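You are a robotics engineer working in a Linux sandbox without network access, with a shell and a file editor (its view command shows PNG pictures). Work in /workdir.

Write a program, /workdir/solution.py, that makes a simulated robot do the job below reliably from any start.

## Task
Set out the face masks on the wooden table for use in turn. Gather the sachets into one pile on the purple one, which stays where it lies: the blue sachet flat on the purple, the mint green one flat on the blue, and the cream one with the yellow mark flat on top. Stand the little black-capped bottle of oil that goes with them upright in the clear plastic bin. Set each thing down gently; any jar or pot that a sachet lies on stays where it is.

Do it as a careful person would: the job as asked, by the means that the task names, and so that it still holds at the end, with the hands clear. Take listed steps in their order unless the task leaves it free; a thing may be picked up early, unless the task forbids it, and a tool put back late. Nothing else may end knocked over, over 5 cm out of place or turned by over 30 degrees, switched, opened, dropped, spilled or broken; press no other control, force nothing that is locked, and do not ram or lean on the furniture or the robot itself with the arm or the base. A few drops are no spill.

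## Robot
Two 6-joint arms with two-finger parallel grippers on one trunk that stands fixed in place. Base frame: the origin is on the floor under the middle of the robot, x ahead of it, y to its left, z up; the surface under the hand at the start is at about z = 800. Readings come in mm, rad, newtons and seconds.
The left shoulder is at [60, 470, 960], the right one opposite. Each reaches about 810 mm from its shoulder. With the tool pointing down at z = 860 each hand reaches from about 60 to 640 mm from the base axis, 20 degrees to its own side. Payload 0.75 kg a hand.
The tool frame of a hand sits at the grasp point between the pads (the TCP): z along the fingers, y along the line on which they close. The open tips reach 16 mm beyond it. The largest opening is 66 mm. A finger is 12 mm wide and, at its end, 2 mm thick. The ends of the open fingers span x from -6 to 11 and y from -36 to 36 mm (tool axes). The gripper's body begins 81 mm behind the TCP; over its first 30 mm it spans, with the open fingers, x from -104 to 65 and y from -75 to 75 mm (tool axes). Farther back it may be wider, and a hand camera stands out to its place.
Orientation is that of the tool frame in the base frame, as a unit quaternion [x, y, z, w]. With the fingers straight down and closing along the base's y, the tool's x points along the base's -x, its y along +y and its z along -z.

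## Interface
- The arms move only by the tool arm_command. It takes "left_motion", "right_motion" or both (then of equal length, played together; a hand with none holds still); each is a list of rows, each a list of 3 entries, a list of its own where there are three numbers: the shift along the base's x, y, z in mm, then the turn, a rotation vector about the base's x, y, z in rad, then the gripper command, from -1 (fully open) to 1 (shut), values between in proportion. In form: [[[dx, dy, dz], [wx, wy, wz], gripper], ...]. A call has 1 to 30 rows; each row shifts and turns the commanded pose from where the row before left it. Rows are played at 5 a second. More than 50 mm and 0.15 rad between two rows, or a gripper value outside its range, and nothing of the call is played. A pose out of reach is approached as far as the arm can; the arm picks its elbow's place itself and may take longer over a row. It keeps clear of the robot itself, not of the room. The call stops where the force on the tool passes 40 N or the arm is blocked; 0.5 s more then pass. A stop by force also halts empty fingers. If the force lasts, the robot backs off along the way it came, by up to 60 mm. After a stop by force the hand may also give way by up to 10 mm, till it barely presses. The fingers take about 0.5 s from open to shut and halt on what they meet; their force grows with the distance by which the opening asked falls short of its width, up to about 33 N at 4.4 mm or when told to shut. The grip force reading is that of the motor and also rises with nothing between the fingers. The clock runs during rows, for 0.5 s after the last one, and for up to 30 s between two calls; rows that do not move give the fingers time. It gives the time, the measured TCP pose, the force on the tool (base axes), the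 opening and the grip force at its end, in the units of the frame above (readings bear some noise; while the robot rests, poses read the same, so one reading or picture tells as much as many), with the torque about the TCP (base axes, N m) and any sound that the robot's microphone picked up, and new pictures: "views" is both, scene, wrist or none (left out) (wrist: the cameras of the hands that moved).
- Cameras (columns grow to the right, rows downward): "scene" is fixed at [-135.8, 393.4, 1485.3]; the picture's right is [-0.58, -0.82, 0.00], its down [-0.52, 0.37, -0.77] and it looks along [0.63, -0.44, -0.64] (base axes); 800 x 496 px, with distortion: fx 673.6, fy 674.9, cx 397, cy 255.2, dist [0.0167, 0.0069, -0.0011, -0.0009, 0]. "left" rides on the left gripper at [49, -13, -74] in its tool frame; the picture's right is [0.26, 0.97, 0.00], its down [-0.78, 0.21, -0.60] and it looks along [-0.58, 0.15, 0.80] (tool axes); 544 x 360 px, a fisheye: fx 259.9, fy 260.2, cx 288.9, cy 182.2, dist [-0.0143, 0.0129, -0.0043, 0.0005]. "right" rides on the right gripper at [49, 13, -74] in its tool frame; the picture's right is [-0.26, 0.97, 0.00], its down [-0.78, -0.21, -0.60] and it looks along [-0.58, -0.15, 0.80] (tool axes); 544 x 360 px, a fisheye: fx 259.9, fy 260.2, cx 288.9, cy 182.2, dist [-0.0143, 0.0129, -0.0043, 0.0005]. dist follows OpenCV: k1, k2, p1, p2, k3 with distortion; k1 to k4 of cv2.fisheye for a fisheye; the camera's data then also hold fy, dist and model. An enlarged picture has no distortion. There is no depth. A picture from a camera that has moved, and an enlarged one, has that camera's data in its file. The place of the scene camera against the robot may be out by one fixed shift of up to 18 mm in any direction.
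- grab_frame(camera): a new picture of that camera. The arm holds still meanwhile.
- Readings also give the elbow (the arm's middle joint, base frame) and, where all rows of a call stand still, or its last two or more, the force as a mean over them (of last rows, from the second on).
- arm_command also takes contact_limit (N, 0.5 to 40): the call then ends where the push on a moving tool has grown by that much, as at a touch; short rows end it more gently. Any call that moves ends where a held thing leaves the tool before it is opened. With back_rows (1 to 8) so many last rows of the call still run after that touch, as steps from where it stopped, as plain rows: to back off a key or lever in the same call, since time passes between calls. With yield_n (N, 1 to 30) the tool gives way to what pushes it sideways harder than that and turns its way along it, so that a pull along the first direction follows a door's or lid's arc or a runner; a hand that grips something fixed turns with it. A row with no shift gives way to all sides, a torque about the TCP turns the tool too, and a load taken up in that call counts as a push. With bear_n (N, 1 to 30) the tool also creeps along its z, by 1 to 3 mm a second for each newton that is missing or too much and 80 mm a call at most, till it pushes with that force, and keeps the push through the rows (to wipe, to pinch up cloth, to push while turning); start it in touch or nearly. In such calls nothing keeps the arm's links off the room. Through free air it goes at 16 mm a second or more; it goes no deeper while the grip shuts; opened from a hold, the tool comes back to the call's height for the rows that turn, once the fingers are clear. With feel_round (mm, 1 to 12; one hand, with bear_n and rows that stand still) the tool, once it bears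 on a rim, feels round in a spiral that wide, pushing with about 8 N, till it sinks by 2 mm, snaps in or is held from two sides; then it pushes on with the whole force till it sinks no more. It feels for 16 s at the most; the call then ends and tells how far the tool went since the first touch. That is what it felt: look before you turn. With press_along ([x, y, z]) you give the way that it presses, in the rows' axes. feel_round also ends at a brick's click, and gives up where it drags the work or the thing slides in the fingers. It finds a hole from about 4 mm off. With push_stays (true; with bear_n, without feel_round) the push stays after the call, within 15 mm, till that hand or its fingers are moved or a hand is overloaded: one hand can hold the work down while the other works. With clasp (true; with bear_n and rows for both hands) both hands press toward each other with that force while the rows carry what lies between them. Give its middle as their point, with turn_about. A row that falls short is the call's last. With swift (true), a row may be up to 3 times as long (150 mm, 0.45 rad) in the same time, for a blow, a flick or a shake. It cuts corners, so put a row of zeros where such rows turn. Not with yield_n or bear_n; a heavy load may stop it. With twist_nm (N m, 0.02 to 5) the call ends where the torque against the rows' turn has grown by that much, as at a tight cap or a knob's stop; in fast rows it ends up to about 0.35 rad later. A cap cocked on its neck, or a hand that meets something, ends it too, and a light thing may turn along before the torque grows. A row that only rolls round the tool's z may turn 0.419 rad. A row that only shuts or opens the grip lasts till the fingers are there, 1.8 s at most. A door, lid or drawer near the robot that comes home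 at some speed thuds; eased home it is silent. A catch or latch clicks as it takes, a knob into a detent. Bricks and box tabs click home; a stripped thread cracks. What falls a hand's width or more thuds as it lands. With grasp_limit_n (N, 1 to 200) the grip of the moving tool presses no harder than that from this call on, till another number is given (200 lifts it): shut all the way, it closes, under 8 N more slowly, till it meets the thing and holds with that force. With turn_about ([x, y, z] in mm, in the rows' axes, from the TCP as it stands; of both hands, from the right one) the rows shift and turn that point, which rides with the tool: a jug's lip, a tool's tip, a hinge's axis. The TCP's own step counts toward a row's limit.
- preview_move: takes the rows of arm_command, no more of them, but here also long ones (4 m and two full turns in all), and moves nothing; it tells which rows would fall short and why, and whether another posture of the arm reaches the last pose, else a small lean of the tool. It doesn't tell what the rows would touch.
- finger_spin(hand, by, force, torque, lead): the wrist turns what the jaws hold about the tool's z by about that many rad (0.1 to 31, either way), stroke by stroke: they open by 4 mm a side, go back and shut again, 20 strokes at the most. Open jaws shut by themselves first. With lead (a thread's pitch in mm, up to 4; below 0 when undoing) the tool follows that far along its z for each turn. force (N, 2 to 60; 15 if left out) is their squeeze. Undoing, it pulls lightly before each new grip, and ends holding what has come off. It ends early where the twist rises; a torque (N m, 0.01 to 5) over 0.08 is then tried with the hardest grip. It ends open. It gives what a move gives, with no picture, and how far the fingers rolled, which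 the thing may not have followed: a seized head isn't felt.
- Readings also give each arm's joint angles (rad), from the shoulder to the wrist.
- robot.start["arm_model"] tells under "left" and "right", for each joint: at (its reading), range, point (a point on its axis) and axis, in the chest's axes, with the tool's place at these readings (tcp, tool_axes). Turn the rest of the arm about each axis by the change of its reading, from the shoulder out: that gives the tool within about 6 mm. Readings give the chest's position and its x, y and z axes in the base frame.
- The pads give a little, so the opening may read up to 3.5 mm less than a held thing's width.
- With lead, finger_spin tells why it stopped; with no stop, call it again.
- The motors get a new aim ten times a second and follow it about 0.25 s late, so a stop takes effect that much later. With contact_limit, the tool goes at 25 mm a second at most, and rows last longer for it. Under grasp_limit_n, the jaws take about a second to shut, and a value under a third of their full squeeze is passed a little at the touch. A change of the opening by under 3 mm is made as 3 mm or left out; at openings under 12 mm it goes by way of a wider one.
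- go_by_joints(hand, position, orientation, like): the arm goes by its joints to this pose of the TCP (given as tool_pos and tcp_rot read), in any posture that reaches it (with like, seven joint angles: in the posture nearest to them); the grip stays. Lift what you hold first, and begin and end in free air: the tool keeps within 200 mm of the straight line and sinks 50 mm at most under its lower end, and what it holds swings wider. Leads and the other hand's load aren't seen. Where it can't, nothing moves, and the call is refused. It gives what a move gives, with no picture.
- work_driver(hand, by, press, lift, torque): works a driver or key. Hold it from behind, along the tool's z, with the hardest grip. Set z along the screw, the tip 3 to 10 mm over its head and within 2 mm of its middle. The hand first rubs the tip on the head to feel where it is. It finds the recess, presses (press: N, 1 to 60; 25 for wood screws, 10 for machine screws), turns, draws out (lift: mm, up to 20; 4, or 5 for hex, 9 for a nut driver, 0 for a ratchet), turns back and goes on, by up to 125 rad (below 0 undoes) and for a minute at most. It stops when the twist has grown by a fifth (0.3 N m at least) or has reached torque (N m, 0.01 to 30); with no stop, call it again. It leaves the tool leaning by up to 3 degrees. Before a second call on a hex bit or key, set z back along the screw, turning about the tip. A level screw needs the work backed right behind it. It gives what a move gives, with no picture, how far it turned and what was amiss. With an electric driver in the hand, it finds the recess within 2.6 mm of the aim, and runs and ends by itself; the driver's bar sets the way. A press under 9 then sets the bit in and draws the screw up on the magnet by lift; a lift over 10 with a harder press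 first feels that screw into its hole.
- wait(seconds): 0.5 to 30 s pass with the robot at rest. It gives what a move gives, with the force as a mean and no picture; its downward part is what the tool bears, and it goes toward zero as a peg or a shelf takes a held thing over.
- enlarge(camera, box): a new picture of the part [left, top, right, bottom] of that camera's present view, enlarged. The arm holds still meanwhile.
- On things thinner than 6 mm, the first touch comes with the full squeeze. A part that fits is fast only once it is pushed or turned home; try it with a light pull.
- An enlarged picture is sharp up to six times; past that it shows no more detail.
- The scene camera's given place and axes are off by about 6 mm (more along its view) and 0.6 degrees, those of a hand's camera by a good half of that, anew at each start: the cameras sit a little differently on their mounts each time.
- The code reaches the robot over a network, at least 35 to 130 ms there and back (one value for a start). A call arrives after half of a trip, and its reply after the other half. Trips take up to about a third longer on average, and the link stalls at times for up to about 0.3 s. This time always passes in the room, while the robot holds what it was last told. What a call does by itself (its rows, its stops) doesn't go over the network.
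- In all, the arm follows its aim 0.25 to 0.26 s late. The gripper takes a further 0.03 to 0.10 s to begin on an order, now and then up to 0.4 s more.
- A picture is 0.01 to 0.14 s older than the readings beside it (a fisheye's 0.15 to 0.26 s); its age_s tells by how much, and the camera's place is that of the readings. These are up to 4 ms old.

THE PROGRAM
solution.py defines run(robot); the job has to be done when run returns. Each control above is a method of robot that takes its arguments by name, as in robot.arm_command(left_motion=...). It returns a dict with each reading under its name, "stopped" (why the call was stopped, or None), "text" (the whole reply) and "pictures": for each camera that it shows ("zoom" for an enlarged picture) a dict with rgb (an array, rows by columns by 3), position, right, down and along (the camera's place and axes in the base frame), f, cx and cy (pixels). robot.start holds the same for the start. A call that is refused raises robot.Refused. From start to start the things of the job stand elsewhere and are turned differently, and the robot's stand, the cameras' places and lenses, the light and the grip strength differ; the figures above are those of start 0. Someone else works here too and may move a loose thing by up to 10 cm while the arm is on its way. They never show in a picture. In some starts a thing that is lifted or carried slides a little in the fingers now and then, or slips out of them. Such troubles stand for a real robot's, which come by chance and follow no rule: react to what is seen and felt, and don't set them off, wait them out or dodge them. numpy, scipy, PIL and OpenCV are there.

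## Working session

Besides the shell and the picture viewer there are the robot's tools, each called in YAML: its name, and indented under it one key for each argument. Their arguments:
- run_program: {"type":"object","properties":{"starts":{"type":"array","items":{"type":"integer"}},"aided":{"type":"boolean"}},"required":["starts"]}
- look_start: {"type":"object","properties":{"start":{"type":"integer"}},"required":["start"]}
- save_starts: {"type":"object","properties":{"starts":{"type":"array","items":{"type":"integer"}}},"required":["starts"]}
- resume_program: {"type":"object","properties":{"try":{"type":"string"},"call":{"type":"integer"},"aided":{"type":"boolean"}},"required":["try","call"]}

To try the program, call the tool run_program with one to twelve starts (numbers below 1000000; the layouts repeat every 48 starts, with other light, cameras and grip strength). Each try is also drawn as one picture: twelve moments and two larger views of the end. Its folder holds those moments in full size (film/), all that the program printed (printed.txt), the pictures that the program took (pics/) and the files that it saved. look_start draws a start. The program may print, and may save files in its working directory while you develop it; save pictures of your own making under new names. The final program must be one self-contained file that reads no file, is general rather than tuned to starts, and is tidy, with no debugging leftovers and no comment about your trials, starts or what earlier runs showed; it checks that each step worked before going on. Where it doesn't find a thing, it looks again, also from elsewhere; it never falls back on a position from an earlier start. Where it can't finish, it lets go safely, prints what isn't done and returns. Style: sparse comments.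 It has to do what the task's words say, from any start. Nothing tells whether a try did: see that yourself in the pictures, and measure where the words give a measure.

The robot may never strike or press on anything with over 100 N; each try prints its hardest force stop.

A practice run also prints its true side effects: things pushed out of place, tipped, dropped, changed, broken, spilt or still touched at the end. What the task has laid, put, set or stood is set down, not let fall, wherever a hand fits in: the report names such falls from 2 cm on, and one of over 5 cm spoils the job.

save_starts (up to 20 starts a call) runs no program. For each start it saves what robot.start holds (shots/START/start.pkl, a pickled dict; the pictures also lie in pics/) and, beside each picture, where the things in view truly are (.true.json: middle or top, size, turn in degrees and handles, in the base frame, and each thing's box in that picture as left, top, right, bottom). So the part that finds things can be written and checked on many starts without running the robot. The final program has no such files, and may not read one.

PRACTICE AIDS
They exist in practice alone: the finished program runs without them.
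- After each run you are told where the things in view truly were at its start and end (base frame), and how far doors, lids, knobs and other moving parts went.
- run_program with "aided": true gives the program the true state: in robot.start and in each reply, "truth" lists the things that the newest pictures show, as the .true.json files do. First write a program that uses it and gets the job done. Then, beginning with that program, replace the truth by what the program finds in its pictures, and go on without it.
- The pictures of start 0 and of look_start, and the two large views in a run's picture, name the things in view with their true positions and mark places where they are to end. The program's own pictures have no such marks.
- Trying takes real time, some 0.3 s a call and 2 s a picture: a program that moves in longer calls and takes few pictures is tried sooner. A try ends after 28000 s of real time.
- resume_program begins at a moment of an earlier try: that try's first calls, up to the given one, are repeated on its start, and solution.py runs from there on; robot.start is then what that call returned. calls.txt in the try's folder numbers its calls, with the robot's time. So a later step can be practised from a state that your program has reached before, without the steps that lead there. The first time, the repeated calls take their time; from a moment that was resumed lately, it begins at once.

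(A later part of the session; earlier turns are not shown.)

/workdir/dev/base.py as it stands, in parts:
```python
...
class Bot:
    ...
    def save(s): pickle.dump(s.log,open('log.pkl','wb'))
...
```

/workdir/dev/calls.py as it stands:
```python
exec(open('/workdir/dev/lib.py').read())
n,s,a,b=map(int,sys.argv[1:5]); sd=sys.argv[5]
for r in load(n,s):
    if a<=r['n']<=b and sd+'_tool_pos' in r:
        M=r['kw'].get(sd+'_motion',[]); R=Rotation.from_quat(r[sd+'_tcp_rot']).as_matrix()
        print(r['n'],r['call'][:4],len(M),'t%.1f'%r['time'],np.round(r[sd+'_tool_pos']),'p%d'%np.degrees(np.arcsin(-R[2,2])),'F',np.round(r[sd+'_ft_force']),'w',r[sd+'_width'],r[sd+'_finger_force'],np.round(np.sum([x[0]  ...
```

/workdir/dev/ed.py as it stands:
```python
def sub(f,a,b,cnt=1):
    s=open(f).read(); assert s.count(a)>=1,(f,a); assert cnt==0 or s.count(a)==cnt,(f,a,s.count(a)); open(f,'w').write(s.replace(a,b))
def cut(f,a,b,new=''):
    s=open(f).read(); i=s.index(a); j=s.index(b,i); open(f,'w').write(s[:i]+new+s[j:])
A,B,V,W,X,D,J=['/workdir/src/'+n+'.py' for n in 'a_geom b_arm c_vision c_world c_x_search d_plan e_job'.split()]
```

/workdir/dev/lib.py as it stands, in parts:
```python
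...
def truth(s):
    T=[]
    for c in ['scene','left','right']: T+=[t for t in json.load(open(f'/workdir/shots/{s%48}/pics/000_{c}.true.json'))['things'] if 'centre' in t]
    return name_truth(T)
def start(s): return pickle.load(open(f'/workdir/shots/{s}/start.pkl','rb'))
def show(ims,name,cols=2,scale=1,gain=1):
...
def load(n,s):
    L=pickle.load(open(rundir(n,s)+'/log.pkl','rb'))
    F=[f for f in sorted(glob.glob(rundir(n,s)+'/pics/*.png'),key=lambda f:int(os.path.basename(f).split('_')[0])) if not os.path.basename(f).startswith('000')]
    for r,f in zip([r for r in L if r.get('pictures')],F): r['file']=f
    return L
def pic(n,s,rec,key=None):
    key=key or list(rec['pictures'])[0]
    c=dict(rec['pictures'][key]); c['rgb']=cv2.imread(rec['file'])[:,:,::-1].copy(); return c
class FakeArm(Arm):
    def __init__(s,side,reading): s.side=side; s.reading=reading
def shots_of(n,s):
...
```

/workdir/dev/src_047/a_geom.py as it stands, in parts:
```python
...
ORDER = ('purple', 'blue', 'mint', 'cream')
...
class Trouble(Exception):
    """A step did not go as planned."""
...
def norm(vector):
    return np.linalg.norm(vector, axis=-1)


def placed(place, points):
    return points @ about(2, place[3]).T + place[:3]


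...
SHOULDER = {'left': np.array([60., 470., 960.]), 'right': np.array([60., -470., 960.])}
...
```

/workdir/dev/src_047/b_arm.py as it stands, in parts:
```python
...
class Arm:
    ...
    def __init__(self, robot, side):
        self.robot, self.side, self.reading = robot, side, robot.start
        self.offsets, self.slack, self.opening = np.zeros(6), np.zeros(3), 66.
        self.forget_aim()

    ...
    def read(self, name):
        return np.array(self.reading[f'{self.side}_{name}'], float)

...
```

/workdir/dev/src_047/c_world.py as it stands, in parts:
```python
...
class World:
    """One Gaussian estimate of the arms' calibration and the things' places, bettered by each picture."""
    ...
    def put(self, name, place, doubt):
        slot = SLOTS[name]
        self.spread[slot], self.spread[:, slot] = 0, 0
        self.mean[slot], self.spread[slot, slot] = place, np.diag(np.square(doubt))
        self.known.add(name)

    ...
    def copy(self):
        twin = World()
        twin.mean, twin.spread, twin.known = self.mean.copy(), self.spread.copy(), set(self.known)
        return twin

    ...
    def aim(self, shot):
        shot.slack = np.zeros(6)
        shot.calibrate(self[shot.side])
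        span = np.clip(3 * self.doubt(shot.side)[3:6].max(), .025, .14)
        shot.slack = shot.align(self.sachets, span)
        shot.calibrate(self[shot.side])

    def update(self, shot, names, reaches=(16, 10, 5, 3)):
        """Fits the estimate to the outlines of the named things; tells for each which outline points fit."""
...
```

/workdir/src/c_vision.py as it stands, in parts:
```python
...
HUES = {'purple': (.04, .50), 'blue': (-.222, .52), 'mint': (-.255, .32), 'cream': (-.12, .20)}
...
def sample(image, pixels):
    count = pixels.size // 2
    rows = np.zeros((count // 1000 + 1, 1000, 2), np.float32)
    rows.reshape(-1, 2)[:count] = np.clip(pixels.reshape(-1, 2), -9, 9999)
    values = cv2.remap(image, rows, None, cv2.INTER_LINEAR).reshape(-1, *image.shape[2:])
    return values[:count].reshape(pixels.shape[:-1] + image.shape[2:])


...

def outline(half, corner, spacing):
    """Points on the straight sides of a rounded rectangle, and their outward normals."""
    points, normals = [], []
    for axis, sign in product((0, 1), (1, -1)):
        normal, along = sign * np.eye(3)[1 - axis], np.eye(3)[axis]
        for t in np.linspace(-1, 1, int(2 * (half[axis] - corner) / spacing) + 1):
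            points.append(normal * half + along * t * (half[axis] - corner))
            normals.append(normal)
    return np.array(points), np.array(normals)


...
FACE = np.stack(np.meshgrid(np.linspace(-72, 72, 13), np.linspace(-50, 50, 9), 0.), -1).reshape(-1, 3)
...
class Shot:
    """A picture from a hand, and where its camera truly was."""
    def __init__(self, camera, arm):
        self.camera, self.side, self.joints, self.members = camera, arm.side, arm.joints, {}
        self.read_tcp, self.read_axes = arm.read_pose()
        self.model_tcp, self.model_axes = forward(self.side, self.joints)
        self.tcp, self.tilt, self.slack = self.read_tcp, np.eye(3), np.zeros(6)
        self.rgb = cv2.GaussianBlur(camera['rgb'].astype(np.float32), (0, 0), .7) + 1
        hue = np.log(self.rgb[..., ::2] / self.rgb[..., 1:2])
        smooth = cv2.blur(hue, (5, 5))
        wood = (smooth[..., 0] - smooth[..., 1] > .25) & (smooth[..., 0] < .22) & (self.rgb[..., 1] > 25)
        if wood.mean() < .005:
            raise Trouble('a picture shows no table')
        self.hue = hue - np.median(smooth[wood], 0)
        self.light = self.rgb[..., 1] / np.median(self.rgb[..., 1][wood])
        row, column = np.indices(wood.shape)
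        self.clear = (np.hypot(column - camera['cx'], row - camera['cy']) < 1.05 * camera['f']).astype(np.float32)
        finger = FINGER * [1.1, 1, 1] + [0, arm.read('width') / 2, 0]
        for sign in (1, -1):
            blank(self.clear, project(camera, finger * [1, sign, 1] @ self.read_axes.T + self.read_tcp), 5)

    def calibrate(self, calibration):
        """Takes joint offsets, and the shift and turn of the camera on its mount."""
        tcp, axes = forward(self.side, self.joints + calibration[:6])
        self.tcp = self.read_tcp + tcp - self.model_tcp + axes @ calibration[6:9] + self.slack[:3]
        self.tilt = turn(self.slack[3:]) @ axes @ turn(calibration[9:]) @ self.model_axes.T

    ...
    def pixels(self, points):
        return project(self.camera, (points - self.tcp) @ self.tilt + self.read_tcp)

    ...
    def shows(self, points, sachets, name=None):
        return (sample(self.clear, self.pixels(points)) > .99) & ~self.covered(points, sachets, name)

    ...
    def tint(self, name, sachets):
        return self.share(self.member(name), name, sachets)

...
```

View /workdir/view/a.png

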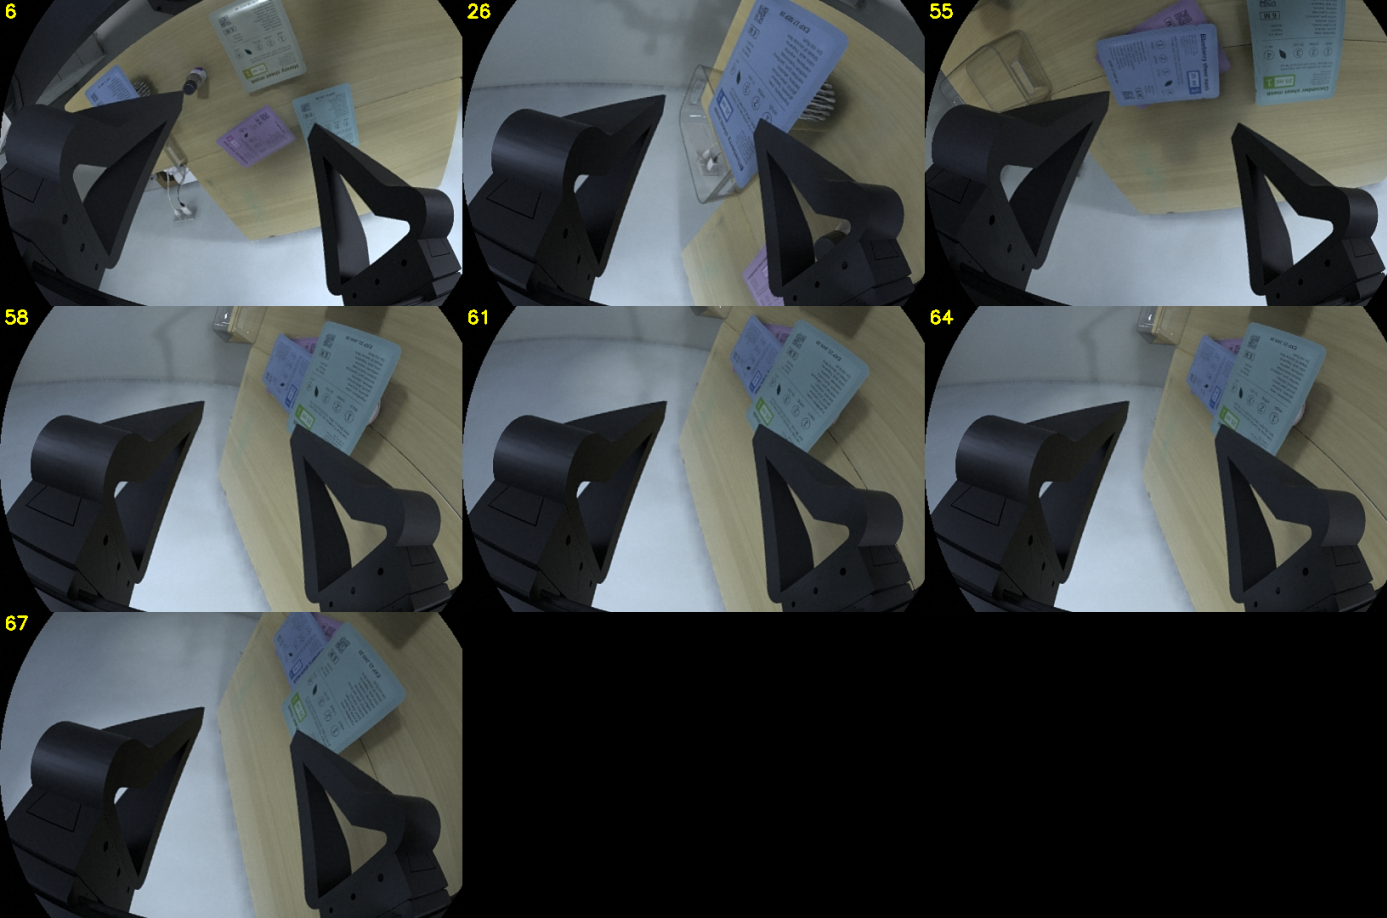

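```bash
cd /workdir; export OMP_NUM_THREADS=1 OPENBLAS_NUM_THREADS=1; cat > dev/woodstat.py <<'E'
exec(open('/workdir/dev/lib.py').read())
from multiprocessing import Pool
def ref_new(sm,lit,top=97):
    hues=sm[::3,::3][lit[::3,::3]&(sm[::3,::3,0]<.3)]; warmth=hues[:,0]-hues[:,1]
    near=warmth>np.percentile(warmth,top)-.1
    for _ in range(4):
        wood=np.median(hues[near],0); near=norm(hues-wood)<.1
    return wood,near.sum()*9/lit.size
def one(d):
    n,s=int(d[:3]),int(d.split('start')[1]); out=[]
    for r in load(n,s):
        if r.get('file') and list(r['pictures'])[0] in SHOULDER:
            c=pic(n,s,r); rgb=cv2.GaussianBlur(c['rgb'].astype(np.float32),(0,0),.7)+1
            hue=np.log(rgb[...,::2]/rgb[...,1:2]); sm=cv2.blur(hue,(5,5)); lit=rgb[...,1]>25
            wood=(sm[...,0]-sm[...,1]>.25)&(sm[...,0]<.22)&lit
            old=np.median(sm[wood],0) if wood.any() else np.zeros(2)
            new,share=ref_new(sm,lit)
            out.append((n,s,r['n'],list(r['pictures'])[0]=='left',*old,wood.mean(),*new,share,np.median(rgb[...,1][norm(sm-new)<.1])))
    return out
if __name__=='__main__':
    D=[d for d in sorted(os.listdir('/workdir/runs')) if int(d[:3]) in (22,26,28,30,31,32,33,35,36,40,50) and os.path.exists('/workdir/runs/'+d+'/log.pkl')]
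    with Pool(2) as p: R=np.array(sum(p.map(one,D),[]),float)
    np.save('dev/wood.npy',R); print(len(D),R.shape)
E
time python dev/woodstat.py; python - <<'E'
import numpy as np
np.set_printoptions(suppress=True,precision=2,linewidth=170)
R=np.load('/workdir/dev/wood.npy'); G={}
for r in R: G.setdefault((r[0],r[1],r[3]),[]).append(r)
M=np.array([np.r_[k,np.median(np.array(v)[:,7:9],0),np.median(np.array(v)[:,4:6],0),np.median(np.array(v)[:,10])] for k,v in G.items()])
w=M[:,3]-M[:,4]; print('warmth pct',np.percentile(w,[0,1,5,25,50,75,95,99,100])); print('R/G',np.percentile(M[:,3],[0,1,5,50,95,99,100])); print('level',np.percentile(M[:,7],[0,1,5,50,95,100]))
print(M[np.argsort(w)[:6]])
dev=np.array([np.linalg.norm(r[7:9]-np.median(np.array(G[(r[0],r[1],r[3])])[:,7:9],0)) for r in R]); print('dev',np.percentile(dev,[50,90,99,99.9,100])); print(np.c_[R,dev][np.argsort(-dev)[:14]])
d=np.linalg.norm(R[:,4:6]-R[:,7:9],axis=1); print('old-new',np.percentile(d,[50,90,99,100])); print('share',np.percentile(R[:,9],[0,.1,1,5,50]))
E
```

```text
87 (3205, 11)
warmth pct [0.16 0.2  0.26 0.31 0.35 0.39 0.45 0.48 0.57]
R/G [-0.03 -0.02  0.01  0.06  0.11  0.13  0.15]
level [ 71.83  73.42  79.13  93.4  112.56 126.81]
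[[ 26.     9.     0.     0.02  -0.14   0.07  -0.25  97.53]
 [ 50.   344.     1.     0.01  -0.19   0.02  -0.25 104.64]
 [ 36.   210.     0.    -0.03  -0.23  -0.    -0.29  86.55]
 [ 33.   177.     1.    -0.02  -0.24  -0.01  -0.27  95.26]
 [ 35.   207.     1.    -0.02  -0.24  -0.01  -0.27  78.42]
 [ 33.   165.     0.     0.02  -0.21   0.04  -0.26 100.57]]
dev [0.01 0.03 0.09 0.16 0.29]
[[ 22.    22.    32.     1.     0.04  -0.27   0.01  -0.04  -0.01   0.66  98.67   0.29]
 [ 50.   340.   149.     0.     0.05  -0.27   0.27   0.17  -0.41   0.02  95.17   0.18]
 [ 33.   148.   137.     0.     0.12  -0.37   0.33   0.26  -0.54   0.02  80.19   0.17]
 [ 33.   150.   133.     0.     0.05  -0.31   0.26   0.15  -0.44   0.04  65.37   0.16]
 [ 36.   248.   149.     0.     0.13  -0.28   0.38   0.23  -0.41   0.03  59.08   0.15]
 [ 50.   342.   141.     0.     0.05  -0.25   0.16   0.15  -0.36   0.03  76.33   0.15]
 [ 22.    29.   155.     0.     0.08  -0.33   0.36   0.18  -0.47   0.05  72.74   0.15]
 [ 26.     9.    19.     0.     0.07  -0.29   0.2    0.07  -0.29   0.18 102.15   0.15]
 [ 26.     9.    39.     0.     0.05  -0.22   0.    -0.03  -0.     0.77  92.68   0.15]
 [ 26.     9.    43.     0.     0.06  -0.2    0.    -0.03  -0.     0.78  92.9    0.15]
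 [ 26.     9.    16.     0.     0.07  -0.29   0.22   0.07  -0.28   0.21 122.82   0.15]
 [ 50.   340.   154.     0.     0.05  -0.28   0.31   0.15  -0.38   0.04  83.84   0.14]
 [ 35.   200.   149.     0.     0.06  -0.26   0.22   0.16  -0.38   0.04  84.3    0.14]
 [ 36.   210.   148.     0.     0.06  -0.34   0.04   0.06  -0.34   0.04  53.48   0.14]]
old-new [0.   0.02 0.09 0.27]
share [0.02 0.03 0.07 0.13 0.25]
real	0m32.841s
user	0m57.687s
sys	0m4.072s
```

```bash
cd /workdir; export OMP_NUM_THREADS=1 OPENBLAS_NUM_THREADS=1; python - <<'E'
exec(open('dev/ed.py').read())
cut(V,"        smooth = cv2.blur(hue, (5, 5))\n","        row, column =",'''        smooth, lit = cv2.blur(hue, (5, 5)), self.rgb[..., 1] > 25
        arm.wood_hues.append(warmest(smooth[lit]))
        table = np.median(arm.wood_hues, 0)
        for _ in range(2):
            wood = lit & (norm(smooth - table) < .1)
            if wood.mean() < .002:
                raise Trouble('a picture shows no table')
            table = np.median(smooth[wood], 0)
        self.hue = hue - table
        self.light = self.rgb[..., 1] / np.median(self.rgb[..., 1][wood])
''')
sub(V,"def outline(half, corner, spacing):",'''def warmest(hues):
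    """The hue of the warmest large area, which in most pictures is the table, whatever the camera's colour cast."""
    warmth = hues[:, 0] - hues[:, 1]
    return np.median(hues[warmth > np.percentile(warmth, 93) - .08], 0)


def outline(half, corner, spacing):''')
sub(B,"self.offsets, self.slack, self.opening = np.zeros(6), np.zeros(3), 66.\n","self.offsets, self.slack, self.opening, self.wood_hues = np.zeros(6), np.zeros(3), 66., []\n")
sub('dev/lib.py',"s.side=side; s.reading=reading","s.side=side; s.reading=reading; s.wood_hues=[]")
E
cat > dev/woodstat2.py <<'E'
exec(open('/workdir/dev/lib.py').read())
from multiprocessing import Pool
def one(d):
    n,s=int(d[:3]),int(d.split('start')[1]); out=[]; H={'left':[],'right':[]}; last=None
    for r in load(n,s):
        if 'left_tool_pos' in r: last=r
        if r.get('file') and list(r['pictures'])[0] in SHOULDER:
            side=list(r['pictures'])[0]; c=pic(n,s,r); a=FakeArm(side,last); a.wood_hues=H[side]
            try: sh=Shot(c,a)
            except Trouble: print('none',n,s,r['n']); continue
            rgb=sh.rgb; hue=np.log(rgb[...,::2]/rgb[...,1:2]); sm=cv2.blur(hue,(5,5)); lit=rgb[...,1]>25
            wood=(sm[...,0]-sm[...,1]>.25)&(sm[...,0]<.22)&lit
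            old=np.median(sm[wood],0) if wood.any() else np.zeros(2); new=(hue-sh.hue)[0,0]
            out.append((n,s,r['n'],side=='left',*old,wood.mean(),*new,(norm(sm-new)<.1).mean(),(rgb[100,100,1]/sh.light[100,100])/np.median(rgb[...,1][wood]) if wood.any() else 1))
    return out
if __name__=='__main__':
    D=[d for d in sorted(os.listdir('/workdir/runs')) if int(d[:3]) in (22,26,28,30,31,32,33,35,36,40,50) and os.path.exists('/workdir/runs/'+d+'/log.pkl')]
    with Pool(2) as p: R=np.array(sum(p.map(one,D),[]),float)
    G={}
    for r in R: G.setdefault((r[0],r[1],r[3]),[]).append(r)
    dev=np.array([np.linalg.norm(r[7:9]-np.median(np.array(G[(r[0],r[1],r[3])])[:,7:9],0)) for r in R]); print('dev',np.percentile(dev,[50,90,99,99.9,100])); print(np.c_[R,dev][np.argsort(-dev)[:8]])
    d=norm(R[:,4:6]-R[:,7:9]); print('old-new',np.percentile(d,[50,90,99,100]),(R[:,4:6]-R[:,7:9]).mean(0)*100); print(np.c_[R,d][np.argsort(-d)[:8]]); print('share',np.percentile(R[:,9],[0,.1,1,5,50]),'level',np.percentile(R[:,10],[0,1,50,99,100]))
E
time python dev/woodstat2.py
```

```text
none 26 9 39
dev [0.01 0.03 0.05 0.09 0.28]
[[ 26.     9.    43.     0.     0.06  -0.2    0.    -0.02  -0.02   0.92   1.75   0.28]
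 [ 40.   323.    36.     0.     0.06  -0.25   0.03   0.04  -0.18   0.1    1.1    0.11]
 [ 40.   313.    22.     0.     0.08  -0.31   0.21   0.1   -0.39   0.12   1.08   0.1 ]
 [ 40.   323.    30.     0.     0.06  -0.25   0.03   0.05  -0.2    0.09   1.15   0.09]
 [ 40.   313.    25.     0.     0.08  -0.32   0.2    0.1   -0.38   0.13   1.05   0.08]
 [ 36.   214.    33.     0.     0.06  -0.25   0.04   0.06  -0.23   0.08   1.06   0.08]
 [ 28.    25.    25.     0.     0.1   -0.3    0.21   0.11  -0.33   0.16   1.03   0.07]
 [ 28.    25.    22.     0.     0.09  -0.28   0.22   0.11  -0.33   0.15   1.02   0.07]]
old-new [0.   0.02 0.07 0.2 ] [ 0.19 -0.48]
[[ 26.     9.    43.     0.     0.06  -0.2    0.    -0.02  -0.02   0.92   1.75   0.2 ]
 [ 36.   210.   145.     0.     0.08  -0.35   0.01  -0.03  -0.21   0.3    1.3    0.18]
 [ 36.   210.   148.     0.     0.06  -0.34   0.04  -0.03  -0.22   0.34   1.42   0.15]
 [ 40.   327.    25.     0.     0.03  -0.35   0.07  -0.02  -0.23   0.13   1.01   0.13]
 [ 30.    29.    36.     0.     0.08  -0.31   0.21   0.11  -0.42   0.09   0.95   0.12]
 [ 50.   377.    28.     0.     0.05  -0.31   0.07   0.02  -0.22   0.13   1.02   0.1 ]
 [ 33.   148.   149.     0.     0.12  -0.35   0.27   0.16  -0.43   0.16   1.02   0.09]
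 [ 30.     6.    90.     1.     0.02  -0.32   0.11  -0.    -0.23   0.19   1.63   0.09]]
share [0.02 0.05 0.08 0.14 0.26] level [0.84 0.97 1.   1.12 1.99]
real	1m5.033s
user	1m58.301s
sys	0m4.718s
```

```bash
cd /workdir; export OMP_NUM_THREADS=1 OPENBLAS_NUM_THREADS=1; python dev/calls.py 50 337 36 56 right;  python dev/calls.py 50 337 72 96 left; python dev/seepics.py 50 337 $(seq 40 56) $(seq 78 96); grep -l "let fall" runs/*/*.txt | head
```

```text
36 arm_ 1 t72.0 [ 380. -147.  930.] p18 F [-4. -2. -8.] w 1.5 2.1 [0. 0. 0.] 
37 wait 0 t73.1 [ 380. -147.  930.] p18 F [-0. -0. -7.] w 1.5 2.6  
38 arm_ 20 t77.7 [ 367. -114. 1033.] p68 F [-12. -12.  -8.] w 1.5 2.2 [-14.  32.  93.] 
39 wait 0 t78.8 [ 368. -114. 1034.] p68 F [-12. -12.  -7.] w 1.5 2.7  
41 arm_ 19 t83.5 [ 488.   26. 1017.] p48 F [-16. -24.  -8.] w 1.7 2.7 [122. 142. -11.] 
42 wait 0 t84.6 [ 488.   26. 1018.] p48 F [-15. -23.  -6.] w 1.7 2.6  
44 arm_ 7 t87.0 [496.  34. 944.] p49 F [4. 6. 6.] w 1.5 2.3 [  6.   6. -80.] 
45 wait 0 t88.2 [496.  34. 943.] p49 F [3. 4. 5.] w 1.5 2.2  
47 arm_ 20 t93.2 [522.  46. 849.] p47 F [19. 25. -5.] w 1.7 2.5 [ 27.  15. -64.] 
48 arm_ 1 t94.1 [522.  46. 849.] p47 F [-3. -6.  3.] w 1.7 3.2 [ -2.  -3. -26.] 
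49 arm_ 2 t95.1 [530.  49. 852.] p47 F [-19. -25.   1.] w 23.8 0.0 [11.  3.  6.] 
50 arm_ 8 t97.3 [497.  33. 843.] p47 F [16. 23. -6.] w 23.8 0.1 [-35. -13.  12.] 
51 arm_ 11 t100.1 [476.  25. 994.] p47 F [-1. -3. -9.] w 23.8 0.0 [-23. -12. 154.] 
52 arm_ 27 t106.1 [ 491.  -22. 1000.] p63 F [-22. -21.  -9.] w 64.8 0.0 [ 18. -47. -21.] 
53 wait 0 t107.3 [ 492.  -22. 1000.] p63 F [-20. -20.  -8.] w 64.8 0.1  
55 arm_ 18 t116.4 [ 288. -539. 1108.] p79 F [10. -1.  7.] w 64.8 0.0 [-210. -518.   99.] 
56 arm_ 0 t120.5 [ 286. -539. 1107.] p80 F [ 8. -2.  4.] w 64.8 0.1  
72 arm_ 6 t139.0 [589. 331. 881.] p18 F [-18.  -3.   4.] w 1.1 1.4 [ -1.  20. -26.] 
73 arm_ 9 t141.4 [591. 308. 868.] p18 F [ 9.  2. -2.] w 46.2 0.0 [  0. -27.  -2.] 
74 arm_ 6 t143.3 [591. 312. 885.] p18 F [22.  0. -9.] w 14.2 0.0 [-1.  7. 27.] 
75 arm_ 1 t145.0 [589. 312. 886.] p18 F [ 9. -0. -2.] w 2.1 3.3 [0. 0. 0.] 
76 wait 0 t146.1 [589. 312. 887.] p18 F [10.  1. -2.] w 2.1 3.3  
77 arm_ 19 t150.5 [ 567.  286. 1024.] p68 F [ 8. -2. -4.] w 2.1 3.4 [-29. -26. 140.] 
78 wait 0 t151.6 [ 567.  286. 1025.] p68 F [ 8. -1. -5.] w 2.1 3.2  
80 arm_ 12 t154.9 [ 538.   80. 1020.] p57 F [-22.  15.  -7.] w 2.1 3.4 [ -25. -208.  -22.] 
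81 wait 0 t156.1 [ 538.   80. 1020.] p57 F [-20.  15.  -6.] w 2.1 3.2  
83 arm_ 6 t158.2 [554.  67. 958.] p57 F [-24.  15.  -4.] w 2.1 3.1 [ 19. -13. -60.] 
84 wait 0 t159.3 [555.  67. 958.] p57 F [-22.  14.  -3.] w 2.1 2.8  
86 arm_ 19 t164.1 [542. 104. 852.] p56 F [ 20. -12.  -5.] w 2.1 2.9 [-10.  37. -88.] 
87 arm_ 1 t164.9 [543. 105. 852.] p56 F [ 20. -12.  -5.] w 1.9 3.7 [ 1.  2. -0.] 
88 arm_ 2 t165.9 [546.  96. 858.] p56 F [-18.  12.   1.] w 23.9 0.1 [  1. -12. -14.] 
89 arm_ 8 t168.1 [532. 130. 847.] p56 F [ 18. -11.  -5.] w 23.9 0.0 [-10.  37.   7.] 
90 arm_ 11 t170.9 [525. 148. 998.] p56 F [-1. -0. -9.] w 23.9 0.1 [-12.  20. 154.] 
91 arm_ 10 t173.6 [ 509.  122. 1019.] p76 F [-23.  18. -10.] w 65.9 0.1 [-17. -28.  -1.] 
92 wait 0 t174.7 [ 509.  123. 1019.] p76 F [-21.  16. -10.] w 65.9 0.0  
94 arm_ 17 t182.5 [ 387.  290. 1003.] p19 F [14.  1. -3.] w 46.7 0.1 [-122.  169.  -15.] 
95 wait 0 t183.6 [ 387.  290. 1003.] p18 F [15.  0. -3.] w 46.7 0.0  
[6, 9, 12, 16, 19, 22, 25, 28, 40, 43, 46, 54, 58, 61, 66, 79, 82, 85, 93, 96, 99, 103, 116, 120, 123, 132, 136, 139, 142, 145, 148, 151, 159, 180]
```

View /workdir/view/a.png

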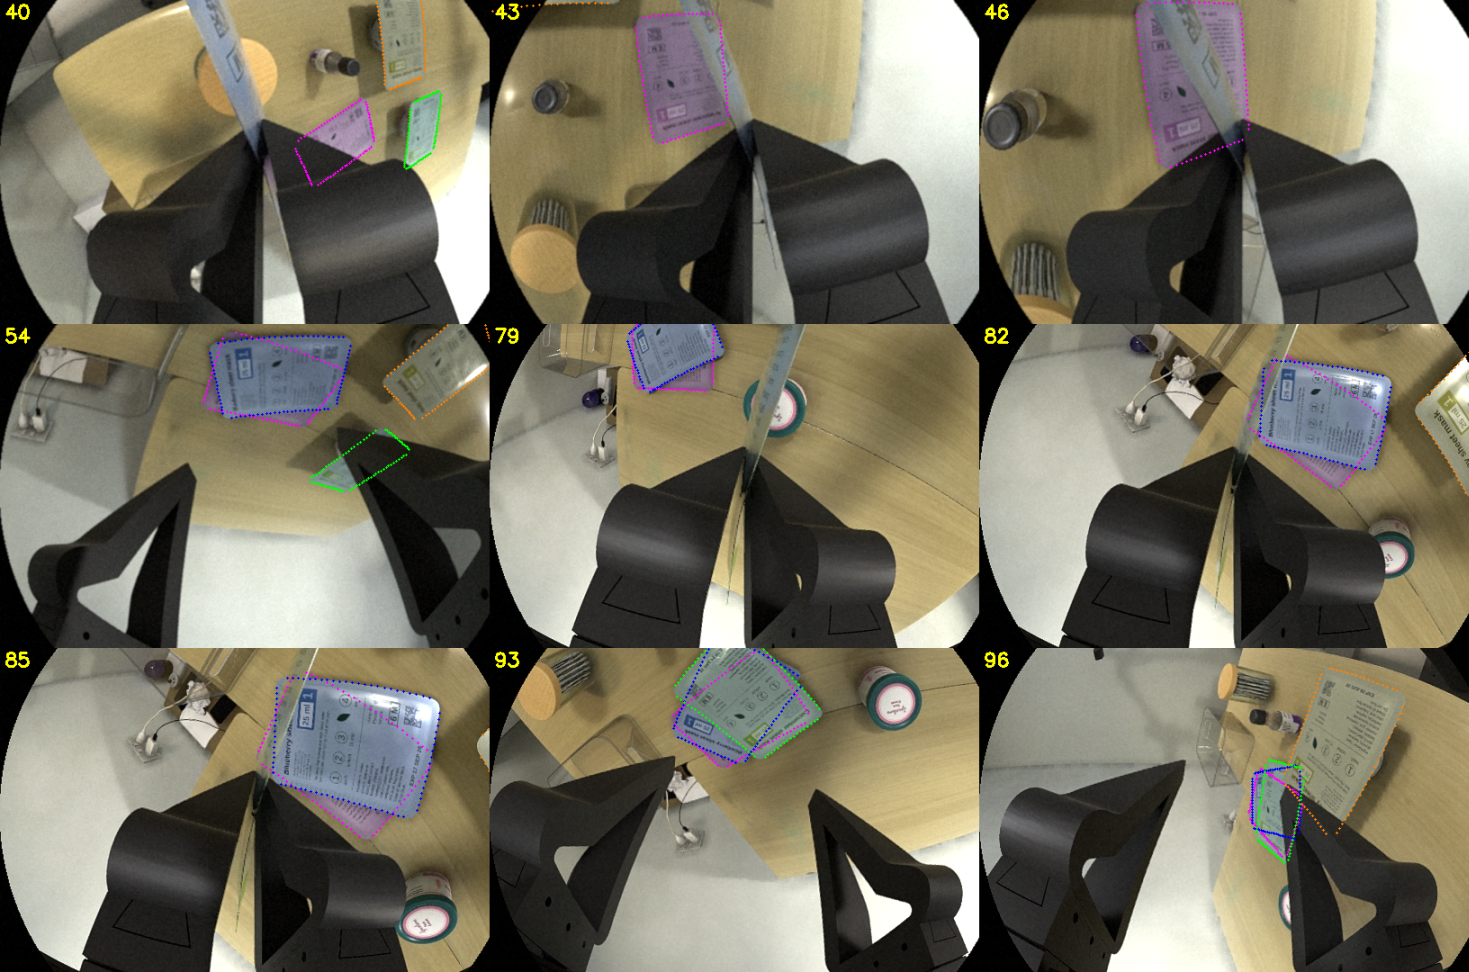

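View /workdir/runs/050_start337/film.png

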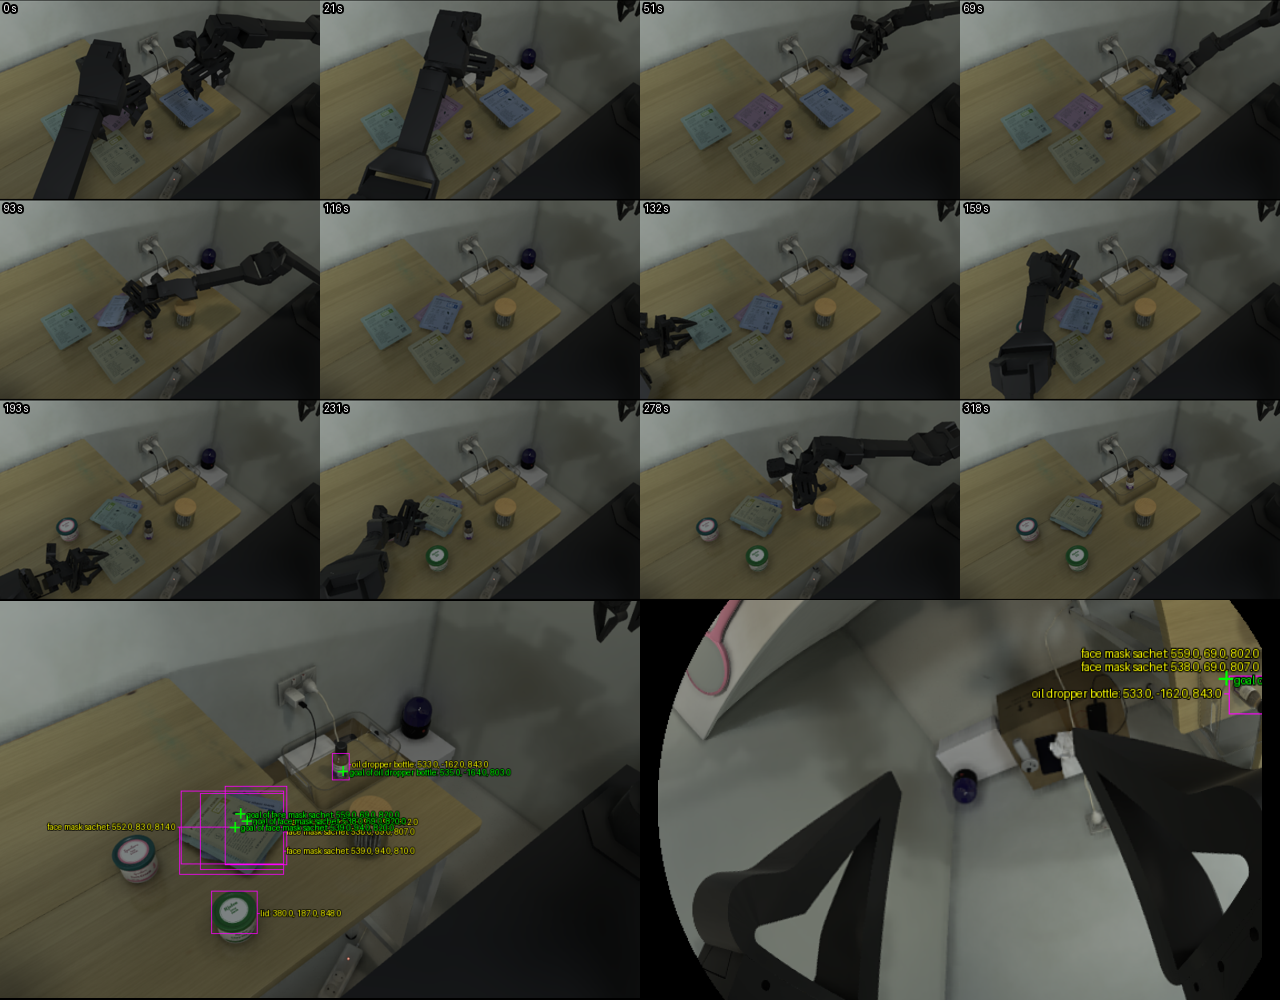

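save_starts:
  starts: [5000,5001,5002,5003,5004,5005,5006,5007,5008,5009,5010,5011,5012,5013,5014,5015,5016,5017,5018,5019]

```text
shots/5000: start.pkl, pics/000_scene.true.json, pics/000_right.true.json, pics/000_left.true.json
shots/5001: start.pkl, pics/000_scene.true.json, pics/000_right.true.json, pics/000_left.true.json
shots/5002: start.pkl, pics/000_scene.true.json, pics/000_right.true.json, pics/000_left.true.json
shots/5003: start.pkl, pics/000_scene.true.json, pics/000_right.true.json, pics/000_left.true.json
shots/5004: start.pkl, pics/000_scene.true.json, pics/000_right.true.json, pics/000_left.true.json
shots/5005: start.pkl, pics/000_scene.true.json, pics/000_right.true.json, pics/000_left.true.json
shots/5006: start.pkl, pics/000_scene.true.json, pics/000_right.true.json, pics/000_left.true.json
shots/5007: start.pkl, pics/000_scene.true.json, pics/000_right.true.json, pics/000_left.true.json
shots/5008: start.pkl, pics/000_scene.true.json, pics/000_right.true.json, pics/000_left.true.json
shots/5009: start.pkl, pics/000_scene.true.json, pics/000_right.true.json, pics/000_left.true.json
shots/5010: start.pkl, pics/000_scene.true.json, pics/000_right.true.json, pics/000_left.true.json
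shots/5011: start.pkl, pics/000_scene.true.json, pics/000_right.true.json, pics/000_left.true.json
shots/5012: start.pkl, pics/000_scene.true.json, pics/000_right.true.json, pics/000_left.true.json
shots/5013: start.pkl, pics/000_scene.true.json, pics/000_right.true.json, pics/000_left.true.json
shots/5014: start.pkl, pics/000_scene.true.json, pics/000_right.true.json, pics/000_left.true.json
shots/5015: start.pkl, pics/000_scene.true.json, pics/000_right.true.json, pics/000_left.true.json
shots/5016: start.pkl, pics/000_scene.true.json, pics/000_right.true.json, pics/000_left.true.json
shots/5017: start.pkl, pics/000_scene.true.json, pics/000_right.true.json, pics/000_left.true.json
shots/5018: start.pkl, pics/000_scene.true.json, pics/000_right.true.json, pics/000_left.true.json
shots/5019: start.pkl, pics/000_scene.true.json, pics/000_right.true.json, pics/000_left.true.json
```

save_starts:
  starts: [5020,5021,5022,5023,5024,5025,5026,5027,5028,5029,5030,5031,5032,5033,5034,5035,5036,5037,5038,5039]

```text
shots/5020: start.pkl, pics/000_scene.true.json, pics/000_right.true.json, pics/000_left.true.json
shots/5021: start.pkl, pics/000_scene.true.json, pics/000_right.true.json, pics/000_left.true.json
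shots/5022: start.pkl, pics/000_scene.true.json, pics/000_right.true.json, pics/000_left.true.json
shots/5023: start.pkl, pics/000_scene.true.json, pics/000_right.true.json, pics/000_left.true.json
shots/5024: start.pkl, pics/000_scene.true.json, pics/000_right.true.json, pics/000_left.true.json
shots/5025: start.pkl, pics/000_scene.true.json, pics/000_right.true.json, pics/000_left.true.json
shots/5026: start.pkl, pics/000_scene.true.json, pics/000_right.true.json, pics/000_left.true.json
shots/5027: start.pkl, pics/000_scene.true.json, pics/000_right.true.json, pics/000_left.true.json
shots/5028: start.pkl, pics/000_scene.true.json, pics/000_right.true.json, pics/000_left.true.json
shots/5029: start.pkl, pics/000_scene.true.json, pics/000_right.true.json, pics/000_left.true.json
shots/5030: start.pkl, pics/000_scene.true.json, pics/000_right.true.json, pics/000_left.true.json
shots/5031: start.pkl, pics/000_scene.true.json, pics/000_right.true.json, pics/000_left.true.json
shots/5032: start.pkl, pics/000_scene.true.json, pics/000_right.true.json, pics/000_left.true.json
shots/5033: start.pkl, pics/000_scene.true.json, pics/000_right.true.json, pics/000_left.true.json
shots/5034: start.pkl, pics/000_scene.true.json, pics/000_right.true.json, pics/000_left.true.json
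shots/5035: start.pkl, pics/000_scene.true.json, pics/000_right.true.json, pics/000_left.true.json
shots/5036: start.pkl, pics/000_scene.true.json, pics/000_right.true.json, pics/000_left.true.json
shots/5037: start.pkl, pics/000_scene.true.json, pics/000_right.true.json, pics/000_left.true.json
shots/5038: start.pkl, pics/000_scene.true.json, pics/000_right.true.json, pics/000_left.true.json
shots/5039: start.pkl, pics/000_scene.true.json, pics/000_right.true.json, pics/000_left.true.json
```

save_starts:
  starts: [5040,5041,5042,5043,5044,5045,5046,5047,5048,5049,5050,5051,5052,5053,5054,5055,5056,5057,5058,5059]

```text
shots/5040: start.pkl, pics/000_scene.true.json, pics/000_right.true.json, pics/000_left.true.json
shots/5041: start.pkl, pics/000_scene.true.json, pics/000_right.true.json, pics/000_left.true.json
shots/5042: start.pkl, pics/000_scene.true.json, pics/000_right.true.json, pics/000_left.true.json
shots/5043: start.pkl, pics/000_scene.true.json, pics/000_right.true.json, pics/000_left.true.json
shots/5044: start.pkl, pics/000_scene.true.json, pics/000_right.true.json, pics/000_left.true.json
shots/5045: start.pkl, pics/000_scene.true.json, pics/000_right.true.json, pics/000_left.true.json
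shots/5046: start.pkl, pics/000_scene.true.json, pics/000_right.true.json, pics/000_left.true.json
shots/5047: start.pkl, pics/000_scene.true.json, pics/000_right.true.json, pics/000_left.true.json
shots/5048: start.pkl, pics/000_scene.true.json, pics/000_right.true.json, pics/000_left.true.json
shots/5049: start.pkl, pics/000_scene.true.json, pics/000_right.true.json, pics/000_left.true.json
shots/5050: start.pkl, pics/000_scene.true.json, pics/000_right.true.json, pics/000_left.true.json
shots/5051: start.pkl, pics/000_scene.true.json, pics/000_right.true.json, pics/000_left.true.json
shots/5052: start.pkl, pics/000_scene.true.json, pics/000_right.true.json, pics/000_left.true.json
shots/5053: start.pkl, pics/000_scene.true.json, pics/000_right.true.json, pics/000_left.true.json
shots/5054: start.pkl, pics/000_scene.true.json, pics/000_right.true.json, pics/000_left.true.json
shots/5055: start.pkl, pics/000_scene.true.json, pics/000_right.true.json, pics/000_left.true.json
shots/5056: start.pkl, pics/000_scene.true.json, pics/000_right.true.json, pics/000_left.true.json
shots/5057: start.pkl, pics/000_scene.true.json, pics/000_right.true.json, pics/000_left.true.json
shots/5058: start.pkl, pics/000_scene.true.json, pics/000_right.true.json, pics/000_left.true.json
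shots/5059: start.pkl, pics/000_scene.true.json, pics/000_right.true.json, pics/000_left.true.json
```

save_starts:
  starts: [5060,5061,5062,5063,5064,5065,5066,5067,5068,5069,5070,5071,5072,5073,5074,5075,5076,5077,5078,5079]

```text
shots/5060: start.pkl, pics/000_scene.true.json, pics/000_right.true.json, pics/000_left.true.json
shots/5061: start.pkl, pics/000_scene.true.json, pics/000_right.true.json, pics/000_left.true.json
shots/5062: start.pkl, pics/000_scene.true.json, pics/000_right.true.json, pics/000_left.true.json
shots/5063: start.pkl, pics/000_scene.true.json, pics/000_right.true.json, pics/000_left.true.json
shots/5064: start.pkl, pics/000_scene.true.json, pics/000_right.true.json, pics/000_left.true.json
shots/5065: start.pkl, pics/000_scene.true.json, pics/000_right.true.json, pics/000_left.true.json
shots/5066: start.pkl, pics/000_scene.true.json, pics/000_right.true.json, pics/000_left.true.json
shots/5067: start.pkl, pics/000_scene.true.json, pics/000_right.true.json, pics/000_left.true.json
shots/5068: start.pkl, pics/000_scene.true.json, pics/000_right.true.json, pics/000_left.true.json
shots/5069: start.pkl, pics/000_scene.true.json, pics/000_right.true.json, pics/000_left.true.json
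shots/5070: start.pkl, pics/000_scene.true.json, pics/000_right.true.json, pics/000_left.true.json
shots/5071: start.pkl, pics/000_scene.true.json, pics/000_right.true.json, pics/000_left.true.json
shots/5072: start.pkl, pics/000_scene.true.json, pics/000_right.true.json, pics/000_left.true.json
shots/5073: start.pkl, pics/000_scene.true.json, pics/000_right.true.json, pics/000_left.true.json
shots/5074: start.pkl, pics/000_scene.true.json, pics/000_right.true.json, pics/000_left.true.json
shots/5075: start.pkl, pics/000_scene.true.json, pics/000_right.true.json, pics/000_left.true.json
shots/5076: start.pkl, pics/000_scene.true.json, pics/000_right.true.json, pics/000_left.true.json
shots/5077: start.pkl, pics/000_scene.true.json, pics/000_right.true.json, pics/000_left.true.json
shots/5078: start.pkl, pics/000_scene.true.json, pics/000_right.true.json, pics/000_left.true.json
shots/5079: start.pkl, pics/000_scene.true.json, pics/000_right.true.json, pics/000_left.true.json
```

save_starts:
  starts: [5080,5081,5082,5083,5084,5085,5086,5087,5088,5089,5090,5091,5092,5093,5094,5095,5096,5097,5098,5099]

```text
shots/5080: start.pkl, pics/000_scene.true.json, pics/000_right.true.json, pics/000_left.true.json
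shots/5081: start.pkl, pics/000_scene.true.json, pics/000_right.true.json, pics/000_left.true.json
shots/5082: start.pkl, pics/000_scene.true.json, pics/000_right.true.json, pics/000_left.true.json
shots/5083: start.pkl, pics/000_scene.true.json, pics/000_right.true.json, pics/000_left.true.json
shots/5084: start.pkl, pics/000_scene.true.json, pics/000_right.true.json, pics/000_left.true.json
shots/5085: start.pkl, pics/000_scene.true.json, pics/000_right.true.json, pics/000_left.true.json
shots/5086: start.pkl, pics/000_scene.true.json, pics/000_right.true.json, pics/000_left.true.json
shots/5087: start.pkl, pics/000_scene.true.json, pics/000_right.true.json, pics/000_left.true.json
shots/5088: start.pkl, pics/000_scene.true.json, pics/000_right.true.json, pics/000_left.true.json
shots/5089: start.pkl, pics/000_scene.true.json, pics/000_right.true.json, pics/000_left.true.json
shots/5090: start.pkl, pics/000_scene.true.json, pics/000_right.true.json, pics/000_left.true.json
shots/5091: start.pkl, pics/000_scene.true.json, pics/000_right.true.json, pics/000_left.true.json
shots/5092: start.pkl, pics/000_scene.true.json, pics/000_right.true.json, pics/000_left.true.json
shots/5093: start.pkl, pics/000_scene.true.json, pics/000_right.true.json, pics/000_left.true.json
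shots/5094: start.pkl, pics/000_scene.true.json, pics/000_right.true.json, pics/000_left.true.json
shots/5095: start.pkl, pics/000_scene.true.json, pics/000_right.true.json, pics/000_left.true.json
shots/5096: start.pkl, pics/000_scene.true.json, pics/000_right.true.json, pics/000_left.true.json
shots/5097: start.pkl, pics/000_scene.true.json, pics/000_right.true.json, pics/000_left.true.json
shots/5098: start.pkl, pics/000_scene.true.json, pics/000_right.true.json, pics/000_left.true.json
shots/5099: start.pkl, pics/000_scene.true.json, pics/000_right.true.json, pics/000_left.true.json
```

```bash
cd /workdir; export OMP_NUM_THREADS=1 OPENBLAS_NUM_THREADS=1; df -h . | tail -1; cat > dev/casts.py <<'E'
exec(open('/workdir/dev/lib.py').read())
from multiprocessing import Pool
def one(s):
    st=start(s); T=truth(s); out=[]
    W={k:T[k] for k in ORDER if k in T}
    for side in SHOULDER:
        a=FakeArm(side,st)
        try: sh=Shot(st['pictures'][side],a)
        except Trouble: out.append([s,side=='left']+[np.nan]*17); continue
        w=World()
        for k,p in W.items(): w.put(k,p,[3,3,1,.02])
        w.aim(sh); w.update(sh,list(W)); sh.calibrate(w[side])
        table=(np.log(sh.rgb[...,::2]/sh.rgb[...,1:2])-sh.hue)[0,0]
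        row=[s,side=='left',*table,sh.wood().mean(),sh.rgb[100,100,1]/sh.light[100,100],np.abs(cv2.Laplacian(st['pictures'][side]['rgb'][...,1].astype(np.float32),-1))[sh.wood()>0].mean()]
        for k in ORDER:
            if k not in W: row+=[np.nan]*3; continue
            pts=placed(w[k],FACE); ok=sh.shows(pts,w.sachets,k); h=sample(sh.hue.astype(np.float32),sh.pixels(pts))[ok]
            row+=[sh.tint(k,w.sachets),*(np.median(h,0)-HUES[k])] if ok.sum()>40 else [np.nan]*3
        out.append(row)
    return out
if __name__=='__main__':
    S=sorted(int(d) for d in os.listdir('shots') if d.isdigit())
    with Pool(2) as p: R=np.array(sum(p.map(one,S),[]),float)
    np.save('dev/casts.npy',R); print(R.shape,np.isnan(R[:,2]).sum())
    q=[0,1,5,50,95,99,100]
    print('warmth',np.nanpercentile(R[:,2]-R[:,3],q),'share',np.nanpercentile(R[:,4],q),'level',np.nanpercentile(R[:,5],q),'noise',np.nanpercentile(R[:,6],q))
    for i,k in enumerate(ORDER):
        C=R[:,7+3*i:10+3*i]; ok=~np.isnan(C[:,0]); print(k,ok.sum(),'tint',np.percentile(C[ok,0],q),'\n  dr',np.percentile(C[ok,1],q),'db',np.percentile(C[ok,2],q)); print(np.c_[R[ok,:7],C[ok]][np.argsort(C[ok,0])[:4]])
E
time python dev/casts.py
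```

```text
/dev/vda        252G  5.3G   76G   7% /
(296, 19) 0
warmth [-0.03  0.22  0.27  0.37  0.47  0.54  0.6 ] share [0.15 0.16 0.18 0.28 0.44 0.46 0.5 ] level [ 71.37  77.73  84.9  105.27 127.5  143.2  165.66] noise [2.27 2.59 2.87 4.6  7.07 7.99 8.66]
purple 90 tint [0.52 0.87 0.97 1.   1.   1.   1.  ] 
  dr [-0.05 -0.02 -0.01  0.01  0.02  0.03  0.03] db [-0.1  -0.06 -0.05 -0.02  0.04  0.06  0.08]
[[5039.      1.      0.1    -0.32    0.4   103.51    3.07    0.52   -0.05   -0.1 ]
 [  35.      0.      0.09   -0.37    0.23   80.79    5.03    0.91    0.01    0.08]
 [   7.      1.      0.07   -0.29    0.42   95.65    4.02    0.96    0.03    0.01]
 [5081.      1.      0.06   -0.26    0.31  111.64    4.16    0.97    0.02   -0.05]]
blue 221 tint [0.91 0.92 0.93 0.98 1.   1.   1.  ] 
  dr [-0.01 -0.01 -0.    0.01  0.02  0.03  0.04] db [-0.07 -0.06 -0.05 -0.02  0.01  0.03  0.05]
[[5022.      0.      0.02   -0.29    0.18  126.54    7.17    0.91    0.01   -0.03]
 [5079.      0.      0.1    -0.31    0.19  102.72    5.31    0.91    0.01   -0.02]
 [5075.      0.     -0.06   -0.26    0.22  109.1     5.57    0.92    0.03   -0.04]
 [  23.      0.      0.06   -0.33    0.21  108.64    3.94    0.92    0.02   -0.03]]
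mint 151 tint [0.73 0.77 0.84 0.9  0.95 0.99 1.  ] 
  dr [-0.01 -0.   -0.    0.01  0.03  0.03  0.03] db [-0.06 -0.06 -0.05 -0.03 -0.    0.    0.02]
[[5033.      1.      0.08   -0.28    0.32  129.57    5.7     0.73    0.03   -0.06]
 [  41.      1.      0.06   -0.24    0.33  108.89    6.05    0.74    0.03   -0.06]
 [5025.      1.      0.03   -0.26    0.3   108.92    2.84    0.8     0.03   -0.05]
 [   1.      1.      0.02   -0.27    0.4   119.63    3.4     0.8     0.03   -0.06]]
cream 246 tint [0.82 0.85 0.89 0.97 1.   1.   1.  ] 
  dr [-0.02 -0.01 -0.    0.01  0.02  0.02  0.02] db [-0.04 -0.04 -0.03 -0.02  0.    0.02  0.03]
[[  47.      1.      0.09   -0.31    0.44   83.84    4.21    0.82    0.01   -0.01]
 [  22.      1.      0.06   -0.28    0.48  118.14    4.62    0.83    0.02   -0.02]
 [5095.      1.      0.05   -0.29    0.42   84.35    3.71    0.84    0.01   -0.01]
 [5007.      1.      0.05   -0.27    0.46   95.25    5.04    0.85    0.02   -0.02]]
real	0m35.793s
user	1m4.128s
sys	0m2.538s
```

```bash
cd /workdir; export OMP_NUM_THREADS=1 OPENBLAS_NUM_THREADS=1; python - <<'E'
exec(open('/workdir/dev/lib.py').read())
R=np.load('dev/casts.npy'); o=np.argsort(R[:,2]-R[:,3]); sel=list(o[:4])+list(o[-2:])+[np.argmax(R[:,6]),np.argmax(R[:,5]),np.flatnonzero((R[:,0]==5039)&(R[:,1]==1))[0]]
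print(R[sel,:7]); show([cv2.putText(start(int(R[i,0]))['pictures']['left' if R[i,1] else 'right']['rgb'].copy(),'%d %d'%tuple(R[i,:2]),(5,20),0,.7,(255,255,0),2) for i in sel],'a',cols=3,scale=.8)
E
```

```text
[[5047.      1.     -0.18   -0.16    0.43  108.69    2.59]
 [5037.      0.     -0.05   -0.24    0.19   96.32    3.2 ]
 [5075.      0.     -0.06   -0.26    0.22  109.1     5.57]
 [5072.      1.     -0.01   -0.24    0.47   75.03    3.42]
 [5077.      0.      0.18   -0.4     0.22   99.13    4.67]
 [5088.      0.      0.2    -0.4     0.21  102.68    3.9 ]
 [5081.      0.      0.1    -0.29    0.15  138.39    8.66]
 [5056.      1.      0.05   -0.27    0.38  165.66    6.45]
 [5039.      1.      0.1    -0.32    0.4   103.51    3.07]]
```

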